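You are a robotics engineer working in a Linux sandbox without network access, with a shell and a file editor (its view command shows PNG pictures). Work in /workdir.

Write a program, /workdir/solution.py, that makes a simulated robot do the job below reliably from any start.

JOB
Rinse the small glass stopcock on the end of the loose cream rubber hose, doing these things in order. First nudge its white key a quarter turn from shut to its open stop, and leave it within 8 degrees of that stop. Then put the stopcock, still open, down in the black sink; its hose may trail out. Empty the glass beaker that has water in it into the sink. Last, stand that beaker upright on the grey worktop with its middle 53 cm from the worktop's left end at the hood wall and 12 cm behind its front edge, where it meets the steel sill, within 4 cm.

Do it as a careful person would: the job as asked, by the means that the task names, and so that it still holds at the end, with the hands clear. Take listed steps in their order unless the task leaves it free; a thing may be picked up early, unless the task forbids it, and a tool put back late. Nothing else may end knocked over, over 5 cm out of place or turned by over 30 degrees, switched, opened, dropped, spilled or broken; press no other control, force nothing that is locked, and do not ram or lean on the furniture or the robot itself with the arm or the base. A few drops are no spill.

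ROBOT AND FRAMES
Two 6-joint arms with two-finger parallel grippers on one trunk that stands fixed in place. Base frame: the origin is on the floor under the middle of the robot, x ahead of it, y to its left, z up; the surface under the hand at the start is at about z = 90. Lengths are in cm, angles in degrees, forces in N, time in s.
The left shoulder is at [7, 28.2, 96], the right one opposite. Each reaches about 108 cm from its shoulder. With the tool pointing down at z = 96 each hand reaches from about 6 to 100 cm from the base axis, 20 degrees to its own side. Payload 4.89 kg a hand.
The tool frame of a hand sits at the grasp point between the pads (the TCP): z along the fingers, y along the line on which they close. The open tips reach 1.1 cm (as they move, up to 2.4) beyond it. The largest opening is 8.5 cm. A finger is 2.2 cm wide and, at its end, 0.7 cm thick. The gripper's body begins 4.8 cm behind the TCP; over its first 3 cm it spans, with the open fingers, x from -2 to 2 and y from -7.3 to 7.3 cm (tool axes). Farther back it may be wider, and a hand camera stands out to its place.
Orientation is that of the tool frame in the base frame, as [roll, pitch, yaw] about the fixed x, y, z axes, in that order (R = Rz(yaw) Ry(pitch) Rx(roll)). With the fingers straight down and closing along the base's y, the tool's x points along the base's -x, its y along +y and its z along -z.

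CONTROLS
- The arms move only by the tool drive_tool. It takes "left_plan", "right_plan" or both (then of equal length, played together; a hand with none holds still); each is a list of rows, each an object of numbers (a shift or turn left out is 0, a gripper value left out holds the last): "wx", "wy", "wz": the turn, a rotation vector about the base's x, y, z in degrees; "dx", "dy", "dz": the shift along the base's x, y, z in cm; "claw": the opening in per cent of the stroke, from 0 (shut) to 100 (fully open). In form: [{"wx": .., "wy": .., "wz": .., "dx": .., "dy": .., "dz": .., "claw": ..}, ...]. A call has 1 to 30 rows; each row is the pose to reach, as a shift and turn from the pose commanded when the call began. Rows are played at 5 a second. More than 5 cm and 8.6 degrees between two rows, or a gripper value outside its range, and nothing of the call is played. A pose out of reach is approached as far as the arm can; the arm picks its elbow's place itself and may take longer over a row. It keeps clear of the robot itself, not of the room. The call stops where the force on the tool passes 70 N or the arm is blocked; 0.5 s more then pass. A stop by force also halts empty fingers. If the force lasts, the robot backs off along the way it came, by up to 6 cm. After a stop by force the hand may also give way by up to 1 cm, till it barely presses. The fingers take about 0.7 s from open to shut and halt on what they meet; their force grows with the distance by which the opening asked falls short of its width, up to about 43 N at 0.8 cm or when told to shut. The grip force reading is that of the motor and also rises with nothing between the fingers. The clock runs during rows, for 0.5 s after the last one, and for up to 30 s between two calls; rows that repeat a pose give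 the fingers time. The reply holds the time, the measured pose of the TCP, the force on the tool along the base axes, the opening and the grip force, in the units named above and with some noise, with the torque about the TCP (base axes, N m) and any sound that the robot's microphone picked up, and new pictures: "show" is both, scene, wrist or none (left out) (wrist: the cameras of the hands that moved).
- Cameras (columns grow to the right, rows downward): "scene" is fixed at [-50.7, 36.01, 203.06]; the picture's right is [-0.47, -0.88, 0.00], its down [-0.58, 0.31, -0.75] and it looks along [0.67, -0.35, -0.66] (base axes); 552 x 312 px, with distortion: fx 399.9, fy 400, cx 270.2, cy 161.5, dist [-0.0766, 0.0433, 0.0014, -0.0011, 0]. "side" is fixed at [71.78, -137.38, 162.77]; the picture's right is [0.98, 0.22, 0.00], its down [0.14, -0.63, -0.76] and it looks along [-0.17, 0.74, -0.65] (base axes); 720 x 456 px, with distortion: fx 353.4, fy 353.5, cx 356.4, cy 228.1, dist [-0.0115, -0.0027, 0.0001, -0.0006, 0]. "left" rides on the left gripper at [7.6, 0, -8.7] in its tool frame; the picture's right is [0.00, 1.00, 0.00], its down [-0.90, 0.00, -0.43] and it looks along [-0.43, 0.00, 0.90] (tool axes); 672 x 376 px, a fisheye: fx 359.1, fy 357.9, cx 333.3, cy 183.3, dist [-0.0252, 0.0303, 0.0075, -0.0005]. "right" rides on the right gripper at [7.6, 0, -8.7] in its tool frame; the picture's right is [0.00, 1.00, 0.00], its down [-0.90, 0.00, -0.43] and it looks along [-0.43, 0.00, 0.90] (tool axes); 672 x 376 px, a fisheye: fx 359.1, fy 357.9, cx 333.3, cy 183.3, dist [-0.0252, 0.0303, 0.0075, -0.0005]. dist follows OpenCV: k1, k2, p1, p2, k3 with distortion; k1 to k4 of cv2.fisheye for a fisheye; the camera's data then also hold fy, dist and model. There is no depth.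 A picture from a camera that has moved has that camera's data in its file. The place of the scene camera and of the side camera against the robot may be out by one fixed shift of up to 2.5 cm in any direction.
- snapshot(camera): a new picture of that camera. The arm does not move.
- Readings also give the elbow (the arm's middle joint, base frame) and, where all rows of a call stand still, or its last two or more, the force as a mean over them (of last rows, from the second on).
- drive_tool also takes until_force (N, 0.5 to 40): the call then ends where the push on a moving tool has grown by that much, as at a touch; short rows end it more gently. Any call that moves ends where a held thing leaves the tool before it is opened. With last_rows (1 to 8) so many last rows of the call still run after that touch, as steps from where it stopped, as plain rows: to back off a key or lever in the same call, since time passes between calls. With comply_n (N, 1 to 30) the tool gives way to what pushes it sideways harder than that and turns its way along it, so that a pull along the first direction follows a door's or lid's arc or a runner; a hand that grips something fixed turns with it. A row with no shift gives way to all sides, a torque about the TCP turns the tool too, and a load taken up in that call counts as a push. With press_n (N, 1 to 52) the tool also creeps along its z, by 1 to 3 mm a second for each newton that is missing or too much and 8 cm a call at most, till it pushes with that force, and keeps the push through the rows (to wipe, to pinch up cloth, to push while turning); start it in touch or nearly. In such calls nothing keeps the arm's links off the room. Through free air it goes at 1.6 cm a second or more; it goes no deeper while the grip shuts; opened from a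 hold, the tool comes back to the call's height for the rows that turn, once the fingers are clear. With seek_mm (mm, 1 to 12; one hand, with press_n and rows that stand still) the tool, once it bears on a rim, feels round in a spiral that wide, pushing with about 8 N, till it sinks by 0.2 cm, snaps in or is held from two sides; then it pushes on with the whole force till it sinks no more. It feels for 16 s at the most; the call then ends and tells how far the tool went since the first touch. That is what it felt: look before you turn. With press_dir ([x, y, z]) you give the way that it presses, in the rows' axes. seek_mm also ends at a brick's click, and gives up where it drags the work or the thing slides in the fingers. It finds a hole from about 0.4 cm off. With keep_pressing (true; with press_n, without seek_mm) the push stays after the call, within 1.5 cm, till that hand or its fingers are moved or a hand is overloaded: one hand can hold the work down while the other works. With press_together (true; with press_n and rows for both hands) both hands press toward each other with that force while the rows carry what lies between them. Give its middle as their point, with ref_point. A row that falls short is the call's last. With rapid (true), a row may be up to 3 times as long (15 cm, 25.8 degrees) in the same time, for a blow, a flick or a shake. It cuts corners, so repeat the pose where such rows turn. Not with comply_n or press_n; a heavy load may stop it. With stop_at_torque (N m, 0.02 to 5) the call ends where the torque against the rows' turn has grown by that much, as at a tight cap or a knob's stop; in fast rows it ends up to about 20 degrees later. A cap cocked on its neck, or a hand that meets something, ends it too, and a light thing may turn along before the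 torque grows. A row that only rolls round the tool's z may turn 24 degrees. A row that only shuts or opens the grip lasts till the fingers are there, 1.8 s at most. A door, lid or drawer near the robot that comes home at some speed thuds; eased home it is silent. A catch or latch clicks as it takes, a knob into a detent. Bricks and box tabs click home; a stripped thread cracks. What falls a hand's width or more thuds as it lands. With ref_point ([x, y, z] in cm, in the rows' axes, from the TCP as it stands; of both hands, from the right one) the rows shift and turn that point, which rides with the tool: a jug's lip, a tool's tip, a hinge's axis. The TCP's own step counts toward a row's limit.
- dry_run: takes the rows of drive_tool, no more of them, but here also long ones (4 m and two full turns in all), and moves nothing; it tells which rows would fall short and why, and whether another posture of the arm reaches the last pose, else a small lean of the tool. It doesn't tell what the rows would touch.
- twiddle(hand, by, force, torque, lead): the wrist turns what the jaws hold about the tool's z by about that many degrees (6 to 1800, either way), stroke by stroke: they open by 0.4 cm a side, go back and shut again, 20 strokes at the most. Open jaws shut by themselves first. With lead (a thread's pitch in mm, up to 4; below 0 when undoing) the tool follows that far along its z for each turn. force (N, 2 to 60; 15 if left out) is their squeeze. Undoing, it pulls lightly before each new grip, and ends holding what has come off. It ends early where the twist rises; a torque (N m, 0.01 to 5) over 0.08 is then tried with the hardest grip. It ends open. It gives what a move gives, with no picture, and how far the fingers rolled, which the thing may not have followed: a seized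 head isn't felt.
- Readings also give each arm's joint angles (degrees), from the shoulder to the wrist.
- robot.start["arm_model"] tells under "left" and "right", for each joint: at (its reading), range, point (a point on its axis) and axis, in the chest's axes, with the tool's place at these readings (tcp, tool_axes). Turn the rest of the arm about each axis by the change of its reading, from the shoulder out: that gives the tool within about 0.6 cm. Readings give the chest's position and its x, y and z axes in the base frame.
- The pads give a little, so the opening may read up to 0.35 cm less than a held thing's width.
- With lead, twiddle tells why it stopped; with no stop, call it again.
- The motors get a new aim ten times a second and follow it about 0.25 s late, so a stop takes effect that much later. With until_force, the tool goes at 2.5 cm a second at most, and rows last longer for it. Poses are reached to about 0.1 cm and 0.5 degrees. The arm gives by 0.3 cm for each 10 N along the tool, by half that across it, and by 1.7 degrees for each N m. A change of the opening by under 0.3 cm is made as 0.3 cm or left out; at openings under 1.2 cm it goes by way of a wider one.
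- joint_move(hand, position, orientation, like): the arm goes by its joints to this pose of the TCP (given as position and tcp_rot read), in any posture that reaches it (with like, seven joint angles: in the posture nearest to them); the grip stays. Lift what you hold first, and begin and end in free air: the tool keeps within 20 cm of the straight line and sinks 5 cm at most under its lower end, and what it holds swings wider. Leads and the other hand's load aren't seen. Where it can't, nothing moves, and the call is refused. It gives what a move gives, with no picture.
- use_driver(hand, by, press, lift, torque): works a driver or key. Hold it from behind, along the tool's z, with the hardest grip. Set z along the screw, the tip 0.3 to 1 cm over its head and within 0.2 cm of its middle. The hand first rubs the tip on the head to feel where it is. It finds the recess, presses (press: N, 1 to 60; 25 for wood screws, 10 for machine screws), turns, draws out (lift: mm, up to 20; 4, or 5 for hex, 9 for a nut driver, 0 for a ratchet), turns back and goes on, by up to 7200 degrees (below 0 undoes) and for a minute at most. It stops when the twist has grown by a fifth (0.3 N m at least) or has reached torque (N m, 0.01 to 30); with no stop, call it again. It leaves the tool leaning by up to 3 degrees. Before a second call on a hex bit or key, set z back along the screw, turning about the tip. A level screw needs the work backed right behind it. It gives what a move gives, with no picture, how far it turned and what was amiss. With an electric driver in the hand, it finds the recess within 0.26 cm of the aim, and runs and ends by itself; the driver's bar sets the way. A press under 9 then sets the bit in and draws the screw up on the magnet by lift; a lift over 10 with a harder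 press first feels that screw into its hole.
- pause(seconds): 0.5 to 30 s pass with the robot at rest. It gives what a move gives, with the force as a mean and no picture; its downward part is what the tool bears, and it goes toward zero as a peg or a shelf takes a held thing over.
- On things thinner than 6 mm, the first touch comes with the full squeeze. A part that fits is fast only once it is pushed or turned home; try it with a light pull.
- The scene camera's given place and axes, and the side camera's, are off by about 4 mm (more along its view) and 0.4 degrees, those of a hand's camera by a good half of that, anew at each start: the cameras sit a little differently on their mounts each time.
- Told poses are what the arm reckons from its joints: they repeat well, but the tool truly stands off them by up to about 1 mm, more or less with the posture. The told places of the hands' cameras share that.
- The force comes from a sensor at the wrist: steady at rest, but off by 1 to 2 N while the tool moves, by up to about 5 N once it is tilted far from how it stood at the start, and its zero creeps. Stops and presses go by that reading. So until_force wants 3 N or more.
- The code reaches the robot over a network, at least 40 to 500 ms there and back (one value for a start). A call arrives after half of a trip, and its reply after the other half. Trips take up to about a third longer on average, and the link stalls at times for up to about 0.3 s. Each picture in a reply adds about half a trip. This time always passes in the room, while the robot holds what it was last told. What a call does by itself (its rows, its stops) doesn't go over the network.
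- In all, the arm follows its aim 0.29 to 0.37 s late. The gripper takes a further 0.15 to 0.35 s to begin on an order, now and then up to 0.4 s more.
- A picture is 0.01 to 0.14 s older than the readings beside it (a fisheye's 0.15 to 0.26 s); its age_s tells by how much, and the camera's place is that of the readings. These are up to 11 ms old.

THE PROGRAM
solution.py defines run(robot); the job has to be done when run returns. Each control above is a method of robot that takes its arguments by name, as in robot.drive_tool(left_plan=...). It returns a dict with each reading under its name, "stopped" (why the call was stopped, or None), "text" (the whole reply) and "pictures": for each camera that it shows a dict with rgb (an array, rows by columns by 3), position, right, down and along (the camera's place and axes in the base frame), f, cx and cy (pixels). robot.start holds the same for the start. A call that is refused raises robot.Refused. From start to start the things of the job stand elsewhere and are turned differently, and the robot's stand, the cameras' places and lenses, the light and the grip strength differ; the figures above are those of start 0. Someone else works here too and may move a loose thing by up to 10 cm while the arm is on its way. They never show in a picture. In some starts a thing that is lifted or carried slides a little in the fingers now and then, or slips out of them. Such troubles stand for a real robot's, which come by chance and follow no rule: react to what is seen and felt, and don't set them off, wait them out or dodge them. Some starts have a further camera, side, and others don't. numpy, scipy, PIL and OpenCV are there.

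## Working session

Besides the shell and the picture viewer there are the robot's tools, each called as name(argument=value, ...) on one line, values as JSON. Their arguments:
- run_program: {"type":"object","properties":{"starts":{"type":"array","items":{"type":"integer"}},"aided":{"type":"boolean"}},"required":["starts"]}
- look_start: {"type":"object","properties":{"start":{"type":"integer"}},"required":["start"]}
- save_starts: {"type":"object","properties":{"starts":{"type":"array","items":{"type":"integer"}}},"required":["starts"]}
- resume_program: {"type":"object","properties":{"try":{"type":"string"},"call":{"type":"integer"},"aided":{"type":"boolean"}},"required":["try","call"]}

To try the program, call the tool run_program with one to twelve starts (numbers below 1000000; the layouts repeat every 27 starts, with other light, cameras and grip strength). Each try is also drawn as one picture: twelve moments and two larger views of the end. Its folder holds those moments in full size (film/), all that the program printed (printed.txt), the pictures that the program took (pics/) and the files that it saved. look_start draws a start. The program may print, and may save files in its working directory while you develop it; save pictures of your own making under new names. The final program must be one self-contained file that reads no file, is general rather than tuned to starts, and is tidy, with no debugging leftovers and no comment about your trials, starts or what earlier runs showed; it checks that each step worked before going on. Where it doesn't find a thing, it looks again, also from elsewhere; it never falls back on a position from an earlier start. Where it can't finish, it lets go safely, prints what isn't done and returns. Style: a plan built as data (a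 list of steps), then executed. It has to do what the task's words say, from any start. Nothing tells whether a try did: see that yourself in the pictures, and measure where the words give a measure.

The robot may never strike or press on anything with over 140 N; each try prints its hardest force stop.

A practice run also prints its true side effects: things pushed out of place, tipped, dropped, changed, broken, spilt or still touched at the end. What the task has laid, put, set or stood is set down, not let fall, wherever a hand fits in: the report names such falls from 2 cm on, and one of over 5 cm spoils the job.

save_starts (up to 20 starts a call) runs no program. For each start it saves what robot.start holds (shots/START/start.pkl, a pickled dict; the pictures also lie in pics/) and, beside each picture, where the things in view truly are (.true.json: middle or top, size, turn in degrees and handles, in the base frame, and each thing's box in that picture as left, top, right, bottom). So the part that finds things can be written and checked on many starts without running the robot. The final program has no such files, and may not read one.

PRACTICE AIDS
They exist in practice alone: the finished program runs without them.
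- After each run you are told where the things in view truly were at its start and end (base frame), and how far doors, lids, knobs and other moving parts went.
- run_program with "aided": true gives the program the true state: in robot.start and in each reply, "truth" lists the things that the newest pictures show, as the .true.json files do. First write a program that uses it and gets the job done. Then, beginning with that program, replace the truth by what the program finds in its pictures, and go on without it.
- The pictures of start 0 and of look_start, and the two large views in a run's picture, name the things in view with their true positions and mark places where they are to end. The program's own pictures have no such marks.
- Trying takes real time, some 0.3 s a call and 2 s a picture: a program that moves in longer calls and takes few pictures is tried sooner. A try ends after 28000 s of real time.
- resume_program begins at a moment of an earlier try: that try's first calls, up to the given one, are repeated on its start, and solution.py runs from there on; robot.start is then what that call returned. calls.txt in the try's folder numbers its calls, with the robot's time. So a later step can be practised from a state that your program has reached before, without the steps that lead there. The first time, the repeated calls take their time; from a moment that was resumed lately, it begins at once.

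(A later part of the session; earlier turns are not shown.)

```bash
cd /workdir && cat solution.py | head -c 29000
```

```text
"""Open a glass stopcock, lay it in the sink, empty the beaker over it and stand the beaker at its place.

Lengths are in cm and angles in degrees, in the robot's base frame.
"""
import collections
import itertools
import math

import cv2
import numpy as np
from scipy import ndimage, optimize, spatial
from scipy.spatial.transform import Rotation, Slerp

X, Y, Z = np.eye(3)

# The task's measures.
TOP = 90.0
GOAL_FROM_WALL, GOAL_FROM_EDGE = 53.0, 12.0

# The shapes of the things.
SINK_RIM, SINK_OPENING, SINK_DEPTH = (28.0, 22.0), (26.0, 20.0), 14.3
COLLAR_Z, COLLAR_RADIUS, KEY_TO_COLLAR, BARREL_TOP = TOP + 1.1, 0.8, 6.6, TOP + 2.2
KEY_TOP, KEY_DEPTH, KEY_HALF_LENGTH, KEY_HALF_WIDTH = TOP + 3.8, 0.7, 1.2, 0.25
HOSE_RADIUS = 0.6
BEAKER_RADIUS, RIM_RADIUS, BEAKER_HEIGHT = 3.85, 4.2, 11.1

# The gripper.
STROKE, TIP, OPEN_TIP, FINGER_HALF_WIDTH, FINGER_THICKNESS = 8.5, 2.4, 1.1, 1.1, 0.7

# How things are held.
COLLAR_OPENING, HOSE_CLEAR = 3.4, 44
GRIP_Z, CARRYING_Z, POURING_YAW = TOP + 5.8, TOP + 14.5, 35.0


class Trouble(Exception):
    """A step did not work."""


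# ---------------------------------------------------------------- geometry

def vec(*values):
    return np.array(values, float)


def norm(v):
    return float(np.linalg.norm(v))


def unit(v):
    return np.asarray(v, float) / norm(v)


def level(v, z=0.0):
    return vec(v[0], v[1], z)


def heading(angle):
    return vec(math.cos(math.radians(angle)), math.sin(math.radians(angle)), 0)


def headings(angles):
    return np.array([heading(angle) for angle in angles])


def bearing(v):
    return math.degrees(math.atan2(v[1], v[0]))


def wrap(angle, period=360.0):
    return (angle + period / 2) % period - period / 2


def turn(axis, angle):
    return cv2.Rodrigues(unit(axis) * math.radians(angle))[0]


def turn_vector(rot):
    return Rotation.from_matrix(rot).as_rotvec(degrees=True)


def tool(yaw, pitch=0.0, lean=0.0, reverse=False):
    """Fingers down, then swung by pitch toward yaw and by lean toward its left.

    The camera is on the side that faces away from yaw, or with reverse on the other side.
    """
    down = np.diag([1.0, -1.0, -1.0] if reverse else [-1.0, 1.0, -1.0])
    return turn(Z, yaw) @ turn(X, lean) @ turn(Y, -pitch) @ down


def beads(start, end, radius):
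    """Spheres (x, y, z, radius) that fill a rod."""
    count = max(1, math.ceil(norm(np.subtract(end, start)) / (0.8 * radius)))
    return np.column_stack([np.linspace(start, end, count + 1), np.full(count + 1, radius)])


def gap_between(a, b):
    return float((spatial.distance.cdist(a[:, :3], b[:, :3]) - a[:, None, 3] - b[None, :, 3]).min())


# ---------------------------------------------------------------- the arms and the room

def hand_shape(opening):
    """The gripper behind its fingertips, with its camera, as spheres in the tool frame."""
    parts = [beads((0, 0, -10.5), (0, 0, -26), 4.0), beads((0, -2, -7.5), (0, 2, -7.5), 2.2),
             beads((-3.8, 0, -10), (-3.8, 0, -11), 2.3), beads((4, 0, -12), (8.2, 0, -10.1), 1.2),
             beads((8.2, -0.5, -10.1), (8.2, 0.5, -10.1), 2.0)]
    for side, x in itertools.product((-1, 1), (-0.9, 0.9)):
        joint = (x, side * (opening / 2 + 1.9), -2.2 - 0.15 * opening)
        knuckle = (x, side * (5.4 + 0.12 * opening), -6.6 - 0.25 * opening)
        parts += [beads((x / 2, side * (opening / 2 + 0.6), -1), (x / 2, side * (opening / 2 + 0.6), -2), 0.75),
                  beads(joint, knuckle, 1.0)]
    return np.vstack(parts)


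def tip_reach(opening):
    return TIP - (TIP - OPEN_TIP) * (opening / STROKE) ** 2


def finger_shape(opening):
    """What the fingers hide from the hand's camera, as spheres in the tool frame."""
    end, parts = tip_reach(opening), []
    for side, x in itertools.product((-1, 1), (-0.7, 0.7)):
        y = side * (opening / 2 + 0.45)
        parts += [beads((x, y, end - 0.3), (x, y, end - 4), 0.8), beads((x, y + side, end - 2.5), (x, y + side, end - 6), 1.3)]
    return np.vstack(parts)


class Linkage:
    """Where the links of one arm stand for a pose of its tool."""

    def __init__(self, model, chest):
        point = np.array(model["point"]) + chest
        across = np.array(model["axis"][1])
        self.base = point[0]
        self.offset = (point[6] - point[0]) @ across
        self.side = -np.sign(self.offset)
        self.upper = norm(np.cross(point[3] - point[1], across))
        self.fore = norm(np.cross(point[4] - point[3], across))
        finger = np.array(model["tool_axes"][2])
        self.link = norm(np.cross(point[6] - point[5], finger))
        self.hand = (np.array(model["tcp"]) + chest - point[5]) @ finger

    def wrist(self, position, finger, flipped):
        """The wrist's centre, the arm plane's forward and left axes, and the axis of the last link."""
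        centre = position - self.hand * finger
        out = level(centre - self.base)
        ahead = heading(bearing(out) - math.degrees(math.asin(np.clip(self.offset / norm(out), -1, 1))))
        left = vec(-ahead[1], ahead[0], 0)
        return centre, ahead, left, unit(np.cross(finger, left)) * (-1 if flipped else 1)

    def roll(self, position, rot, flipped=False):
        """The last joint's angle about the fingers."""
        last = self.wrist(position, rot[:, 2], flipped)[3]
        return math.degrees(math.atan2(last @ rot[:, 1], -last @ rot[:, 0]))

    def oriented(self, position, finger, roll, flipped=False):
        x = turn(finger, roll) @ -self.wrist(position, finger, flipped)[3]
        return np.column_stack([x, np.cross(finger, x), finger])

    def reaches(self, position, rot, flipped=False, margin=2.5):
        """Whether the joints allow the pose, with a margin."""
        centre, _, left, last = self.wrist(position, rot[:, 2], flipped)
        span = norm(centre - self.link * last - self.offset * left - self.base)
        return (20 + margin < span < self.upper + self.fore - margin and abs(rot[:, 2] @ left) < 0.94
                and abs(self.roll(position, rot, flipped)) < 174 - 2 * margin)

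    def highest(self, position, rot, most):
        """The highest point over a position that the hand reaches, up to a height over the worktop."""
        heights = [z for z in range(most, 8, -1) if self.reaches(level(position, TOP + z), rot, margin=1.5)]
        return level(position, TOP + max(heights, default=8))

    def shape(self, position, rot, hand, flipped=False):
        """Spheres that fill the arm and the hand."""
        centre, ahead, left, last = self.wrist(position, rot[:, 2], flipped)
        outward, corner = self.side * left, centre - self.link * last
        wrist = corner - self.offset * left
        span = min(norm(wrist - self.base), self.upper + self.fore - 0.01)
        rise = math.atan2(wrist[2] - self.base[2], (wrist - self.base) @ ahead)
        rise += math.acos(min(1, (span ** 2 + self.upper ** 2 - self.fore ** 2) / (2 * span * self.upper)))
        elbow = self.base + self.upper * (math.cos(rise) * ahead + math.sin(rise) * Z)
        return np.vstack([
            np.column_stack([position + hand[:, :3] @ rot.T, hand[:, 3]]),
            beads(corner - last, centre, 4.0), beads(wrist + 1.3 * outward, corner, 4.0),
            beads(elbow, wrist, 4.0), beads(elbow - 2 * outward, elbow - 14 * outward, 5.6),
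            beads(self.base - 13.8 * outward, elbow - 13.8 * outward, 5.2), np.r_[self.base - 15.8 * outward, 7.0]])


class Hood:
    """The hood's fixed parts, placed by the sink's middle and heading and by the worktop's two edges."""

    def __init__(self, sink, yaw, to_edge, to_wall):
        self.sink, self.yaw, self.to_edge, self.to_wall = level(sink), yaw, to_edge, to_wall
        self.axes = turn(Z, yaw)
        self.goal = self.at(GOAL_FROM_EDGE - to_edge, to_wall - GOAL_FROM_WALL, TOP)
        tap = [self.at(3, 0, TOP + 26), self.at(3.5, 0, TOP + 34), self.at(19, 0, TOP + 34), self.at(19, 0, TOP)]
        self.tap = np.vstack([beads(a, b, 1.2) for a, b in zip(tap, tap[1:])])

    def at(self, back, left, z):
        return self.sink + self.axes @ vec(back, left, z)

    def local(self, points):
        return (np.asarray(points)[..., :3] - self.sink) @ self.axes

    def from_opening(self, points):
        """How far points lie outside the sink's opening, seen from above; within it, below zero."""
        return (abs(self.local(points)[..., :2]) - np.divide(SINK_OPENING, 2)).max(axis=-1)

    def clearance(self, spheres, beaker=None):
        """The gap from spheres to the hood and the row of things at its back, or half of that to the beaker."""
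        (back, left, z), radius = self.local(spheres).T, spheres[:, 3]

        def outside(*distances):
            distances = np.array(distances)
            return np.linalg.norm(np.maximum(distances, 0), axis=0) + np.minimum(distances.max(axis=0), 0)

        front = -self.to_edge - 10
        gaps = [outside(z - TOP, front - back, -self.from_opening(spheres)),
                outside(self.to_wall - left, front - back),
                outside(TOP + 82 - z, back - front - 6),
                outside(z - TOP - 11, 0.5 - back, left + SINK_RIM[1] / 2),
                outside(z - TOP - 10, -4 - back, left + 70)]
        least = min(float((np.array(gaps) - radius).min()), gap_between(spheres, self.tap))
        if beaker is None:
            return least
        across = np.linalg.norm(spheres[:, :2] - beaker[:2], axis=1)
        return min(least, float((outside(z - TOP - BEAKER_HEIGHT, across - RIM_RADIUS - 0.2) - radius).min()) / 2)


# ---------------------------------------------------------------- pictures

class View:
    """A picture from a hand's fisheye camera. What the robot's spheres hide counts as unseen (NaN)."""

    def __init__(self, picture, shift=0.0, spheres=None):
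        self.eye = np.array(picture["position"], float) + shift
        self.axes = np.array([picture["right"], picture["down"], picture["along"]], float)
        self.focal = vec(picture["f"], picture["fy"])
        self.middle = vec(picture["cx"], picture["cy"])
        self.lens = np.r_[picture["dist"][::-1], 1.0]
        rgb = np.asarray(picture["rgb"], np.float32)
        self.hidden = np.zeros(rgb.shape[:2], np.float32)
        if spheres is not None:
            self.hidden[self.covered(spheres)] = np.nan
        self.grey = cv2.GaussianBlur(rgb.mean(axis=2), (0, 0), 0.7)
        self.light = np.log(self.grey + 30)
        red, green, blue = cv2.GaussianBlur(rgb, (0, 0), 1.3).transpose(2, 0, 1)
        self.warmth = (red - blue) / (red + blue + 40)
        self.cream = self.warmth + 0.15 * np.log(green + 30)
        self.aqua = (green - red) / (green + red + 40)

    def covered(self, spheres):
        rows, columns = self.hidden.shape
        rays = self.ray(lattice(np.arange(2, columns, 4), np.arange(2, rows, 4))).swapaxes(0, 1)
        toward, radius = spheres[:, :3] - self.eye, spheres[:, 3]
        distance = np.linalg.norm(toward, axis=1)
        apart = distance > radius + 4
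        covered = (rays @ toward[apart].T > np.sqrt(distance[apart] ** 2 - radius[apart] ** 2)).any(axis=2)
        return cv2.resize(covered.astype(np.uint8), (columns, rows), interpolation=cv2.INTER_NEAREST) > 0

    def pixel(self, points):
        local = (np.asarray(points, float) - self.eye) @ self.axes.T
        off_axis = np.hypot(local[..., 0], local[..., 1]) + 1e-9
        angle = np.minimum(np.arctan2(off_axis, local[..., 2]), 1.5)
        scale = angle * np.polyval(self.lens, angle ** 2) / off_axis
        return self.middle + self.focal * local[..., :2] * scale[..., None]

    def ray(self, pixels):
        flat = (np.asarray(pixels, float) - self.middle) / self.focal
        angle = bent = np.linalg.norm(flat, axis=-1, keepdims=True) + 1e-9
        for _ in range(8):
            angle = bent / np.polyval(self.lens, angle ** 2)
        return np.concatenate([flat / bent * np.sin(angle), np.cos(angle)], axis=-1) @ self.axes

    def values(self, image, points):
        return sample(image + self.hidden, self.pixel(points))

    def share_seen(self, points):
        return float(np.isfinite(self.values(self.grey, points)).mean())

    def edges(self, blur):
        """Each pixel's edge strength (0 to 1) and doubled direction, as a complex number."""
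        down, right = np.gradient(np.log(cv2.GaussianBlur(self.grey, (0, 0), 0.5) + 30))
        slope = right + 1j * down
        field = -slope ** 2 / (abs(slope) ** 2 + max(0.012, 3 * np.median(abs(slope))) ** 2)
        return ndimage.gaussian_filter(field, blur)

    def along_edges(self, edges, points, tangents):
        """How well the picture's edges follow the tangents at the points."""
        pixels = self.pixel(points)
        way = (self.pixel(points + 0.1 * tangents) - pixels) @ np.array([1, 1j])
        return (sample(edges + self.hidden, pixels) * np.exp(-2j * np.angle(way))).real


def lattice(*axes):
    """All combinations of the values, as an array of points; a single value adds no dimension."""
    return np.squeeze(np.stack(np.meshgrid(*axes, indexing="ij"), axis=-1)).astype(float)


def around(half, step):
    return np.arange(-round(half / step), round(half / step) + 1) * step


def sample(image, pixels):
    return ndimage.map_coordinates(image, [pixels[..., 1], pixels[..., 0]], order=1, cval=np.nan)


def mean_seen(values, axis=-1, least=0.0):
    """The mean of what is seen; with less than the share least in sight, the rest counts as zero."""
    seen = np.isfinite(values)
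    return np.where(seen, values, 0).sum(axis) / np.maximum(seen.sum(axis), least * values.shape[axis] + 1e-9)


def peak(scores):
    return np.unravel_index(np.argmax(scores), scores.shape)


def climb(score, start, steps):
    """The nearby values with the highest score."""
    simplex = np.vstack([start, start + np.diag(steps)])
    return optimize.minimize(lambda values: -score(values), start, method="Nelder-Mead",
                             options={"initial_simplex": simplex, "xatol": 0.01, "fatol": 1e-4}).x


def camera_shift(picture, position, rot):
    """How far the camera sits off its told place, in the tool frame, and the share of the open pads' outline that agrees."""
    view = View(picture)
    points, outward = [], []
    for side in (-1, 1):
        y = side * STROKE / 2
        for start, end, way in (((-1.1, y, -0.5), (-1.1, y, 0.7), -side * Y), ((-0.7, y, OPEN_TIP), (0.6, y, OPEN_TIP), -side * Y),
                                ((0.92, y + 0.1 * side, OPEN_TIP), (0.92, y + 0.5 * side, OPEN_TIP), X)):
            points.append(np.linspace(start, end, 8))
            outward.append(np.tile(way, (8, 1)))
    points, outward = np.vstack(points), np.vstack(outward)

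    def steps(shift, width):
        inner, outer = (view.values(view.grey, position + (points - shift + side * outward) @ rot.T) for side in (-width, width))
        return np.nan_to_num(outer - inner)

    shifts = lattice(*[around(0.8, 0.08)] * 3).reshape(-1, 1, 3)
    shift = shifts[np.argmax(np.clip(steps(shifts, 0.1), -10, 60).mean(axis=1)), 0]
    shift = climb(lambda s: np.sqrt(np.maximum(steps(s, 0.04), 0) + 1).mean(), shift, (0.04,) * 3)
    return shift, float(np.mean(steps(shift, 0.07) > np.maximum(15, 0.6 * steps(shift, 0.2))))


# ---------------------------------------------------------------- finding things

class Stopcock:
    """The collar's middle, the key's pivot, the heading from one to the other, and how far the key is turned from shut."""

    def __init__(self, collar, key, key_heading):
        self.collar, self.key, self.yaw = collar, key, bearing(key - collar)
        self.middle, self.along = (collar + key) / 2, heading(self.yaw)
        self.turned = wrap(key_heading - self.yaw - 135, 180) + 45

    def shifted(self, shift):
        return Stopcock(self.collar + shift, self.key + shift, self.yaw + 90 + self.turned)


def find_hood(view):
    """The hood, from the black sink and from the worktop's edges at the wall and at the sill; or None."""
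    step = 0.5
    points = level(view.eye) + lattice(around(70, step), around(70, step), TOP)
    grey = view.values(view.grey, points)
    dark = np.nan_to_num(np.sign(0.5 * np.median(view.grey) - grey))
    reach = (abs(lattice(around(17, step), around(14, step))) - np.divide(SINK_RIM, 2)).max(axis=-1)
    kernel = np.where(reach < 0, 1 / (reach < 0).sum(), -1 / (reach >= 0).sum())
    guess = points[peak(cv2.filter2D(dark, -1, kernel))]

    shares = np.linspace(-0.45, 0.45, 25)
    rim = np.vstack([lattice(shares, (-0.5, 0.5), 0).reshape(-1, 3), lattice((-0.5, 0.5), shares, 0).reshape(-1, 3)])
    outward, rim = 2 * rim * (abs(rim) == 0.5), rim * (*SINK_RIM, 0)

    def contrast(place, width):
        inner, outer = (view.values(view.light, vec(*place[:2], TOP + 0.2) + (rim + side * outward) @ turn(Z, place[2]).T)
                        for side in (-width, width))
        return mean_seen(np.clip(outer - inner, -0.6, 0.6), least=0.6)

    place = vec(*guess[:2], 0)
    for width in (0.6, 0.25, 0.1):
        place = climb(lambda p: contrast(p, width), place, (width, width, 2 * width))
    if contrast(place, 0.4) < 0.4:
        return None
    sink, axes = vec(*place[:2], TOP), turn(Z, place[2])
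    to_wall = first_border(view, sink, axes[:, 1], np.arange(SINK_RIM[1] / 2 + 1, 40, 0.1), np.outer(np.arange(-30, 12), axes[:, 0]))
    to_edge = first_border(view, sink, -axes[:, 0], np.arange(SINK_RIM[0] / 2 + 1, 60, 0.1), np.outer(np.arange(-45, 10), axes[:, 1]))
    return Hood(sink, place[2], to_edge, to_wall) if to_wall and to_edge else None


def first_border(view, origin, way, distances, line):
    """How far along way the first long, straight border on the worktop lies; or None."""
    points = origin + distances[:, None, None] * way + line
    steps = [abs(view.values(image, points + 0.3 * way) - view.values(image, points - 0.3 * way))
             for image in (view.light, 4 * view.warmth)]
    strength = mean_seen(np.minimum(sum(steps), 0.2), least=0.35)
    strong = np.flatnonzero(strength > 0.13)
    if len(strong) == 0:
        return None
    near = slice(strong[0], strong[0] + 12)
    return float(distances[near][np.argmax(mean_seen(sum(steps), least=0.35)[near])])


def fit_key(view, guess, reach):
    """The white key's pivot, its heading and its contrast, within reach of the guess."""
    step = max(0.03, norm(view.eye - guess) / 600)
    span = around(reach + 1.8, step)
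    points = level(guess, KEY_TOP - KEY_DEPTH / 2) + lattice(span, span, 0)
    plan = view.values(view.grey, points)
    if not np.isfinite(plan).any():
        return guess, 0.0, 0.0
    plan = np.where(np.isfinite(plan), plan, np.nanmedian(plan))
    plan = np.log(cv2.morphologyEx(plan, cv2.MORPH_OPEN, disc(0.15 / step)) + 30)
    sight = guess - view.eye
    smear = sight[:2] / sight[2] * (KEY_DEPTH / 2 - 0.1)
    spots = lattice(around(1.8, step), around(1.8, step))
    within = np.linalg.norm(points[..., :2] - guess[:2], axis=-1) <= reach

    def response(angle, band):
        outside = np.inf
        for share in np.linspace(-1, 1, 5):
            corner = abs((spots + share * smear) @ turn(Z, angle)[:2, :2]) - (KEY_HALF_LENGTH - 0.15, KEY_HALF_WIDTH - 0.15)
            outside = np.minimum(outside, np.linalg.norm(np.maximum(corner, 0), axis=-1) + np.minimum(corner.max(axis=-1), 0) - 0.15)
        kernel = -outside * np.exp(-0.5 * (outside / band) ** 2)
        kernel = np.where(kernel > 0, kernel / kernel[kernel > 0].sum(), kernel / -kernel[kernel < 0].sum())
        return np.where(within, cv2.filter2D(plan, -1, kernel.astype(np.float32)), -1)

    angle = max(range(0, 180, 10), key=lambda a: response(a, 0.16).max())
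    rough = response(angle, 0.16)
    within = np.linalg.norm(points - points[peak(rough)], axis=-1) <= 0.3
    angles = angle + around(10, 1)
    fine = np.array([response(a, max(0.08, 1.5 * step)) for a in angles])
    best, *spot = peak(fine)
    return level(points[tuple(spot)], COLLAR_Z), float(angles[best]), float(rough.max())


def disc(radius):
    return (np.linalg.norm(lattice(around(radius, 1), around(radius, 1)), axis=-1) <= radius + 0.3).astype(np.uint8)


def hose_likeness(view, points, ways):
    """How much the picture shows a cream strip as wide as the hose, running the given ways through the points."""
    across = np.cross(ways, Z)
    middle, left, right = (view.values(view.cream, points + side * across) for side in (0, 1.1, -1.1))
    return middle - np.fmax(left, right)


def black_spots(view, guess, reach):
    """The middles of the black spots near the guess that are as large as the collar."""
    step = 0.12 if reach > 15 else 0.06
    points = level(guess, COLLAR_Z) + lattice(around(reach, step), around(reach, step), 0)
    plan = np.nan_to_num(view.values(view.grey, points)).astype(np.uint8)
    ground = np.minimum(cv2.morphologyEx(plan, cv2.MORPH_CLOSE, np.ones((round(3.5 / step),) * 2)), 1.1 * np.median(view.grey))
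    spots = []
    for darkness in (0.55, 0.4):
        black = cv2.morphologyEx(((plan > 0) & (plan < darkness * ground)).astype(np.uint8), cv2.MORPH_CLOSE, disc(0.5 / step))
        labels, _ = ndimage.label(cv2.morphologyEx(black, cv2.MORPH_OPEN, disc(0.35 / step)))
        for label, box in enumerate(ndimage.find_objects(labels), 1):
            blob = points[box][labels[box] == label]
            if 1.3 < len(blob) * step ** 2 < 6 and all(norm(blob.mean(axis=0) - spot) > 1 for spot in spots):
                spots.append(blob.mean(axis=0))
    return spots


def shade(view, collar):
    """How bright the top of a collar at this place is, as a share of the picture's usual brightness."""
    top = view.values(view.grey, collar + lattice(around(0.4, 0.2), around(0.4, 0.2), 0.5))
    return np.percentile(np.nan_to_num(top), 25) / np.median(view.grey)


def clutter(view, stopcock):
    """How much brightness and colour vary round the body; clear glass on the bare worktop gives about 0.1."""
    patch = lattice(np.arange(1.75, 6.1, 0.25), around(2.4, 0.3), 0) @ turn(Z, stopcock.yaw).T
    light, warmth = (view.values(image, level(stopcock.collar, TOP + 0.5) + patch) for image in (view.light, view.warmth))
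    return np.nanstd(light) + 3 * np.nanstd(warmth) if np.isfinite(light).any() else 1.0


def stopcocks_at(view, collar, is_open):
    """The ways in which a stopcock may lie with its collar at this spot, each with its merit; over 0 it is likely.

    One that is known to be open may lie on its side: then its key shows which way it points, or else its hose.
    """
    ways = headings(np.arange(0, 360, 6))
    hose = mean_seen(hose_likeness(view, collar - np.linspace(1.5, 2.5, 5)[:, None, None] * ways, ways), axis=0, least=0.5)
    peaks = np.flatnonzero((hose == ndimage.maximum_filter(hose, 7, mode="wrap")) & (hose > 0.01))
    for index in sorted(peaks, key=hose.__getitem__)[-3:]:
        merit = 6 + 40 * min(hose[index], 0.13) - 7 * shade(view, collar)
        guess = collar + KEY_TO_COLLAR * ways[index]
        key, angle, contrast = fit_key(view, guess, 2.5)
        misfit, askew = abs(norm(key - collar) - KEY_TO_COLLAR), wrap(angle - bearing(key - collar), 180)
        if is_open and 10 < abs(askew) < 35:
            key = collar + KEY_TO_COLLAR * heading(bearing(key - collar) + askew)
        if contrast > 0.06 and misfit < 0.8:
            stopcock = Stopcock(collar, key, angle)
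            yield merit + 24 * min(contrast, 0.2) - 9 * misfit - 50 * clutter(view, stopcock), stopcock
        if is_open and hose[index] > 0.06:
            stopcock = Stopcock(collar, guess, bearing(ways[index]))
            yield merit - 3 - 50 * clutter(view, stopcock), stopcock


def find_stopcock(view, hood, guess, reach, is_open, least=0.0, ruled_out=()):
    """The likeliest stopcock within reach of the guess, a black collar between a cream hose and a white key; or None.

    At the guess it is likelier.
    """
    found = [(least, None)]
    for collar in black_spots(view, guess, reach):
        on_worktop = -hood.to_edge - 4 < hood.local(collar)[0] < 2 and hood.from_opening(collar) > 2
        if on_worktop and all(norm(collar - spot) > 2 for spot in ruled_out):
            found += [(merit + 2 * (norm(level(stopcock.middle - guess)) < 1.5), stopcock)
                      for merit, stopcock in stopcocks_at(view, collar, is_open)]
    return max(found, key=lambda entry: entry[0])[1]


def trace_hose(view, stopcock):
    """The hose's course from the collar on, as far as it is seen: points 1 cm apart, in the stopcock's axes."""
    course, yaw = [level(stopcock.collar - 1.5 * stopcock.along, TOP + HOSE_RADIUS)], stopcock.yaw + 180
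    while len(course) < 34:
        yaws = yaw + around(36, 4)
        ways = headings(yaws)
        fits = mean_seen(hose_likeness(view, course[-1] + np.linspace(0.7, 3, 6)[:, None, None] * ways, ways), axis=0, least=0.7)
        if fits.max() < 0.015:
            break
        yaw = yaws[np.argmax(fits)]
        course.append(course[-1] + heading(yaw))
    return (np.array(course) - stopcock.collar) @ turn(Z, stopcock.yaw)


def hose_is_in_sink(view, hood):
    points = hood.at(0, 0, TOP) + lattice(*(around(side / 2 - 1.5, 0.25) for side in SINK_OPENING), 0) @ hood.axes.T
    warm = view.values(view.warmth, points) > np.median(view.warmth) + 0.04
    return np.mean(warm & (view.values(view.grey, points) > 0.45 * np.median(view.grey))) > 0.006


def beaker_outline(view, centres):
    """Points and tangents of a beaker's rim, foot and two sides, as the view shows them."""
    ways = headings(np.arange(0, 360, 10))
    centres = centres[..., None, :]
    rim = centres + (RIM_RADIUS - 0.1) * ways + (BEAKER_HEIGHT - 0.1) * Z
    foot = centres + (BEAKER_RADIUS - 0.1) * ways + 0.2 * Z
    toward = (view.eye - centres) * (1, 1, 0)
    distance = np.maximum(np.linalg.norm(toward, axis=-1, keepdims=True), BEAKER_RADIUS + 0.01)
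    cosine, toward = BEAKER_RADIUS / distance, toward / distance
    sides = [centres + BEAKER_RADIUS * (cosine * toward + side * np.sqrt(1 - cosine ** 2) * np.cross(Z, toward))
             + np.outer(np.linspace(1, BEAKER_HEIGHT - 1.5, 12), Z) for side in (-1, 1)]
    return (rim, np.cross(Z, ways)), (foot, np.cross(Z, ways)), (np.concatenate(sides, axis=-2), Z)


def water_likeness(view, edges, centre):
    """How much a beaker here shows water: the ring of its surface, and its tint against the worktop (0 to 0.3)."""
    ways = headings(np.arange(0, 360, 10))
    rings = centre + (BEAKER_RADIUS - 0.25) * ways + np.arange(2, 8, 0.1)[:, None, None] * Z
    ring = mean_seen(view.along_edges(edges, rings, np.cross(Z, ways)), least=0.6).max()
    inside, outside = (view.values(view.aqua, centre + 2.5 * Z + np.multiply.outer(radii, ways)) for radii in ((1, 2, 3), (6, 7.5)))
    seen = np.isfinite(inside).any() and np.isfinite(outside).any()
    tint = np.nanmedian(inside) - np.nanmedian(outside) if seen else 0
    return 0.4 * min(ring, 0.4) + 20 * np.clip(tint, 0, 0.007)


def find_beaker(view, hood, guess, reach):
    """The middle of the tall beaker's foot within reach of the guess, and how sure that is; at the guess it is surer."""
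    def outline_fit(edges, centres):
        rim, foot, sides = (mean_seen(view.along_edges(edges, *part), least=0.6) for part in beaker_outline(view, centres))
        return 0.5 * rim + 0.2 * foot + 0.3 * sides

    soft, sharp = view.edges(2.5), view.edges(1.0)
    centres = level(guess, TOP) + lattice(around(reach, 0.4), around(reach, 0.4), 0)
    free = (hood.local(centres)[..., 0] < 2) & (hood.from_opening(centres) > 3)
    rough = np.where(free, outline_fit(soft, centres), -1)
    rough = np.where(rough == ndimage.maximum_filter(rough, 5), rough, -1).ravel()
    found = []
    for centre in centres.reshape(-1, 3)[np.argsort(-rough)[:6]]:
        near = centre + lattice(around(0.4, 0.04), around(0.4, 0.04), 0)
        fits = outline_fit(sharp, near)
        centre = near[peak(fits)]
        found.append((centre, fits.max() + water_likeness(view, sharp, centre) + 0.15 * (norm(level(centre - guess)) < 1.2)))
    return max(found, key=lambda entry: entry[1])

# ---------------------------------------------------------------- moving

class Arm(Linkage):
    """One arm: its commanded pose, its readings and its moves."""

    def __init__(self, robot, name):
        super().__init__(robot.start["arm_model"][name], vec(*robot.start["chest position"]))
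        self.robot, self.name, self.reply = robot, name, robot.start
        self.flipped = self.read("joint angles")[5] < 0
        self.position, self.rot = self.measured()
        self.camera, self.shut = (np.zeros(3), 0.7), False

    def call(self, control, **arguments):
        try:
            return getattr(self.robot, control)(**arguments)
        except self.robot.Refused as refusal:
            raise Trouble(str(refusal)) from refusal

    def read(self, what):
        return np.array(self.reply[f"{self.name}_{what}"], float)

    def opening(self):
        return float(self.read("opening"))

    def ho
```

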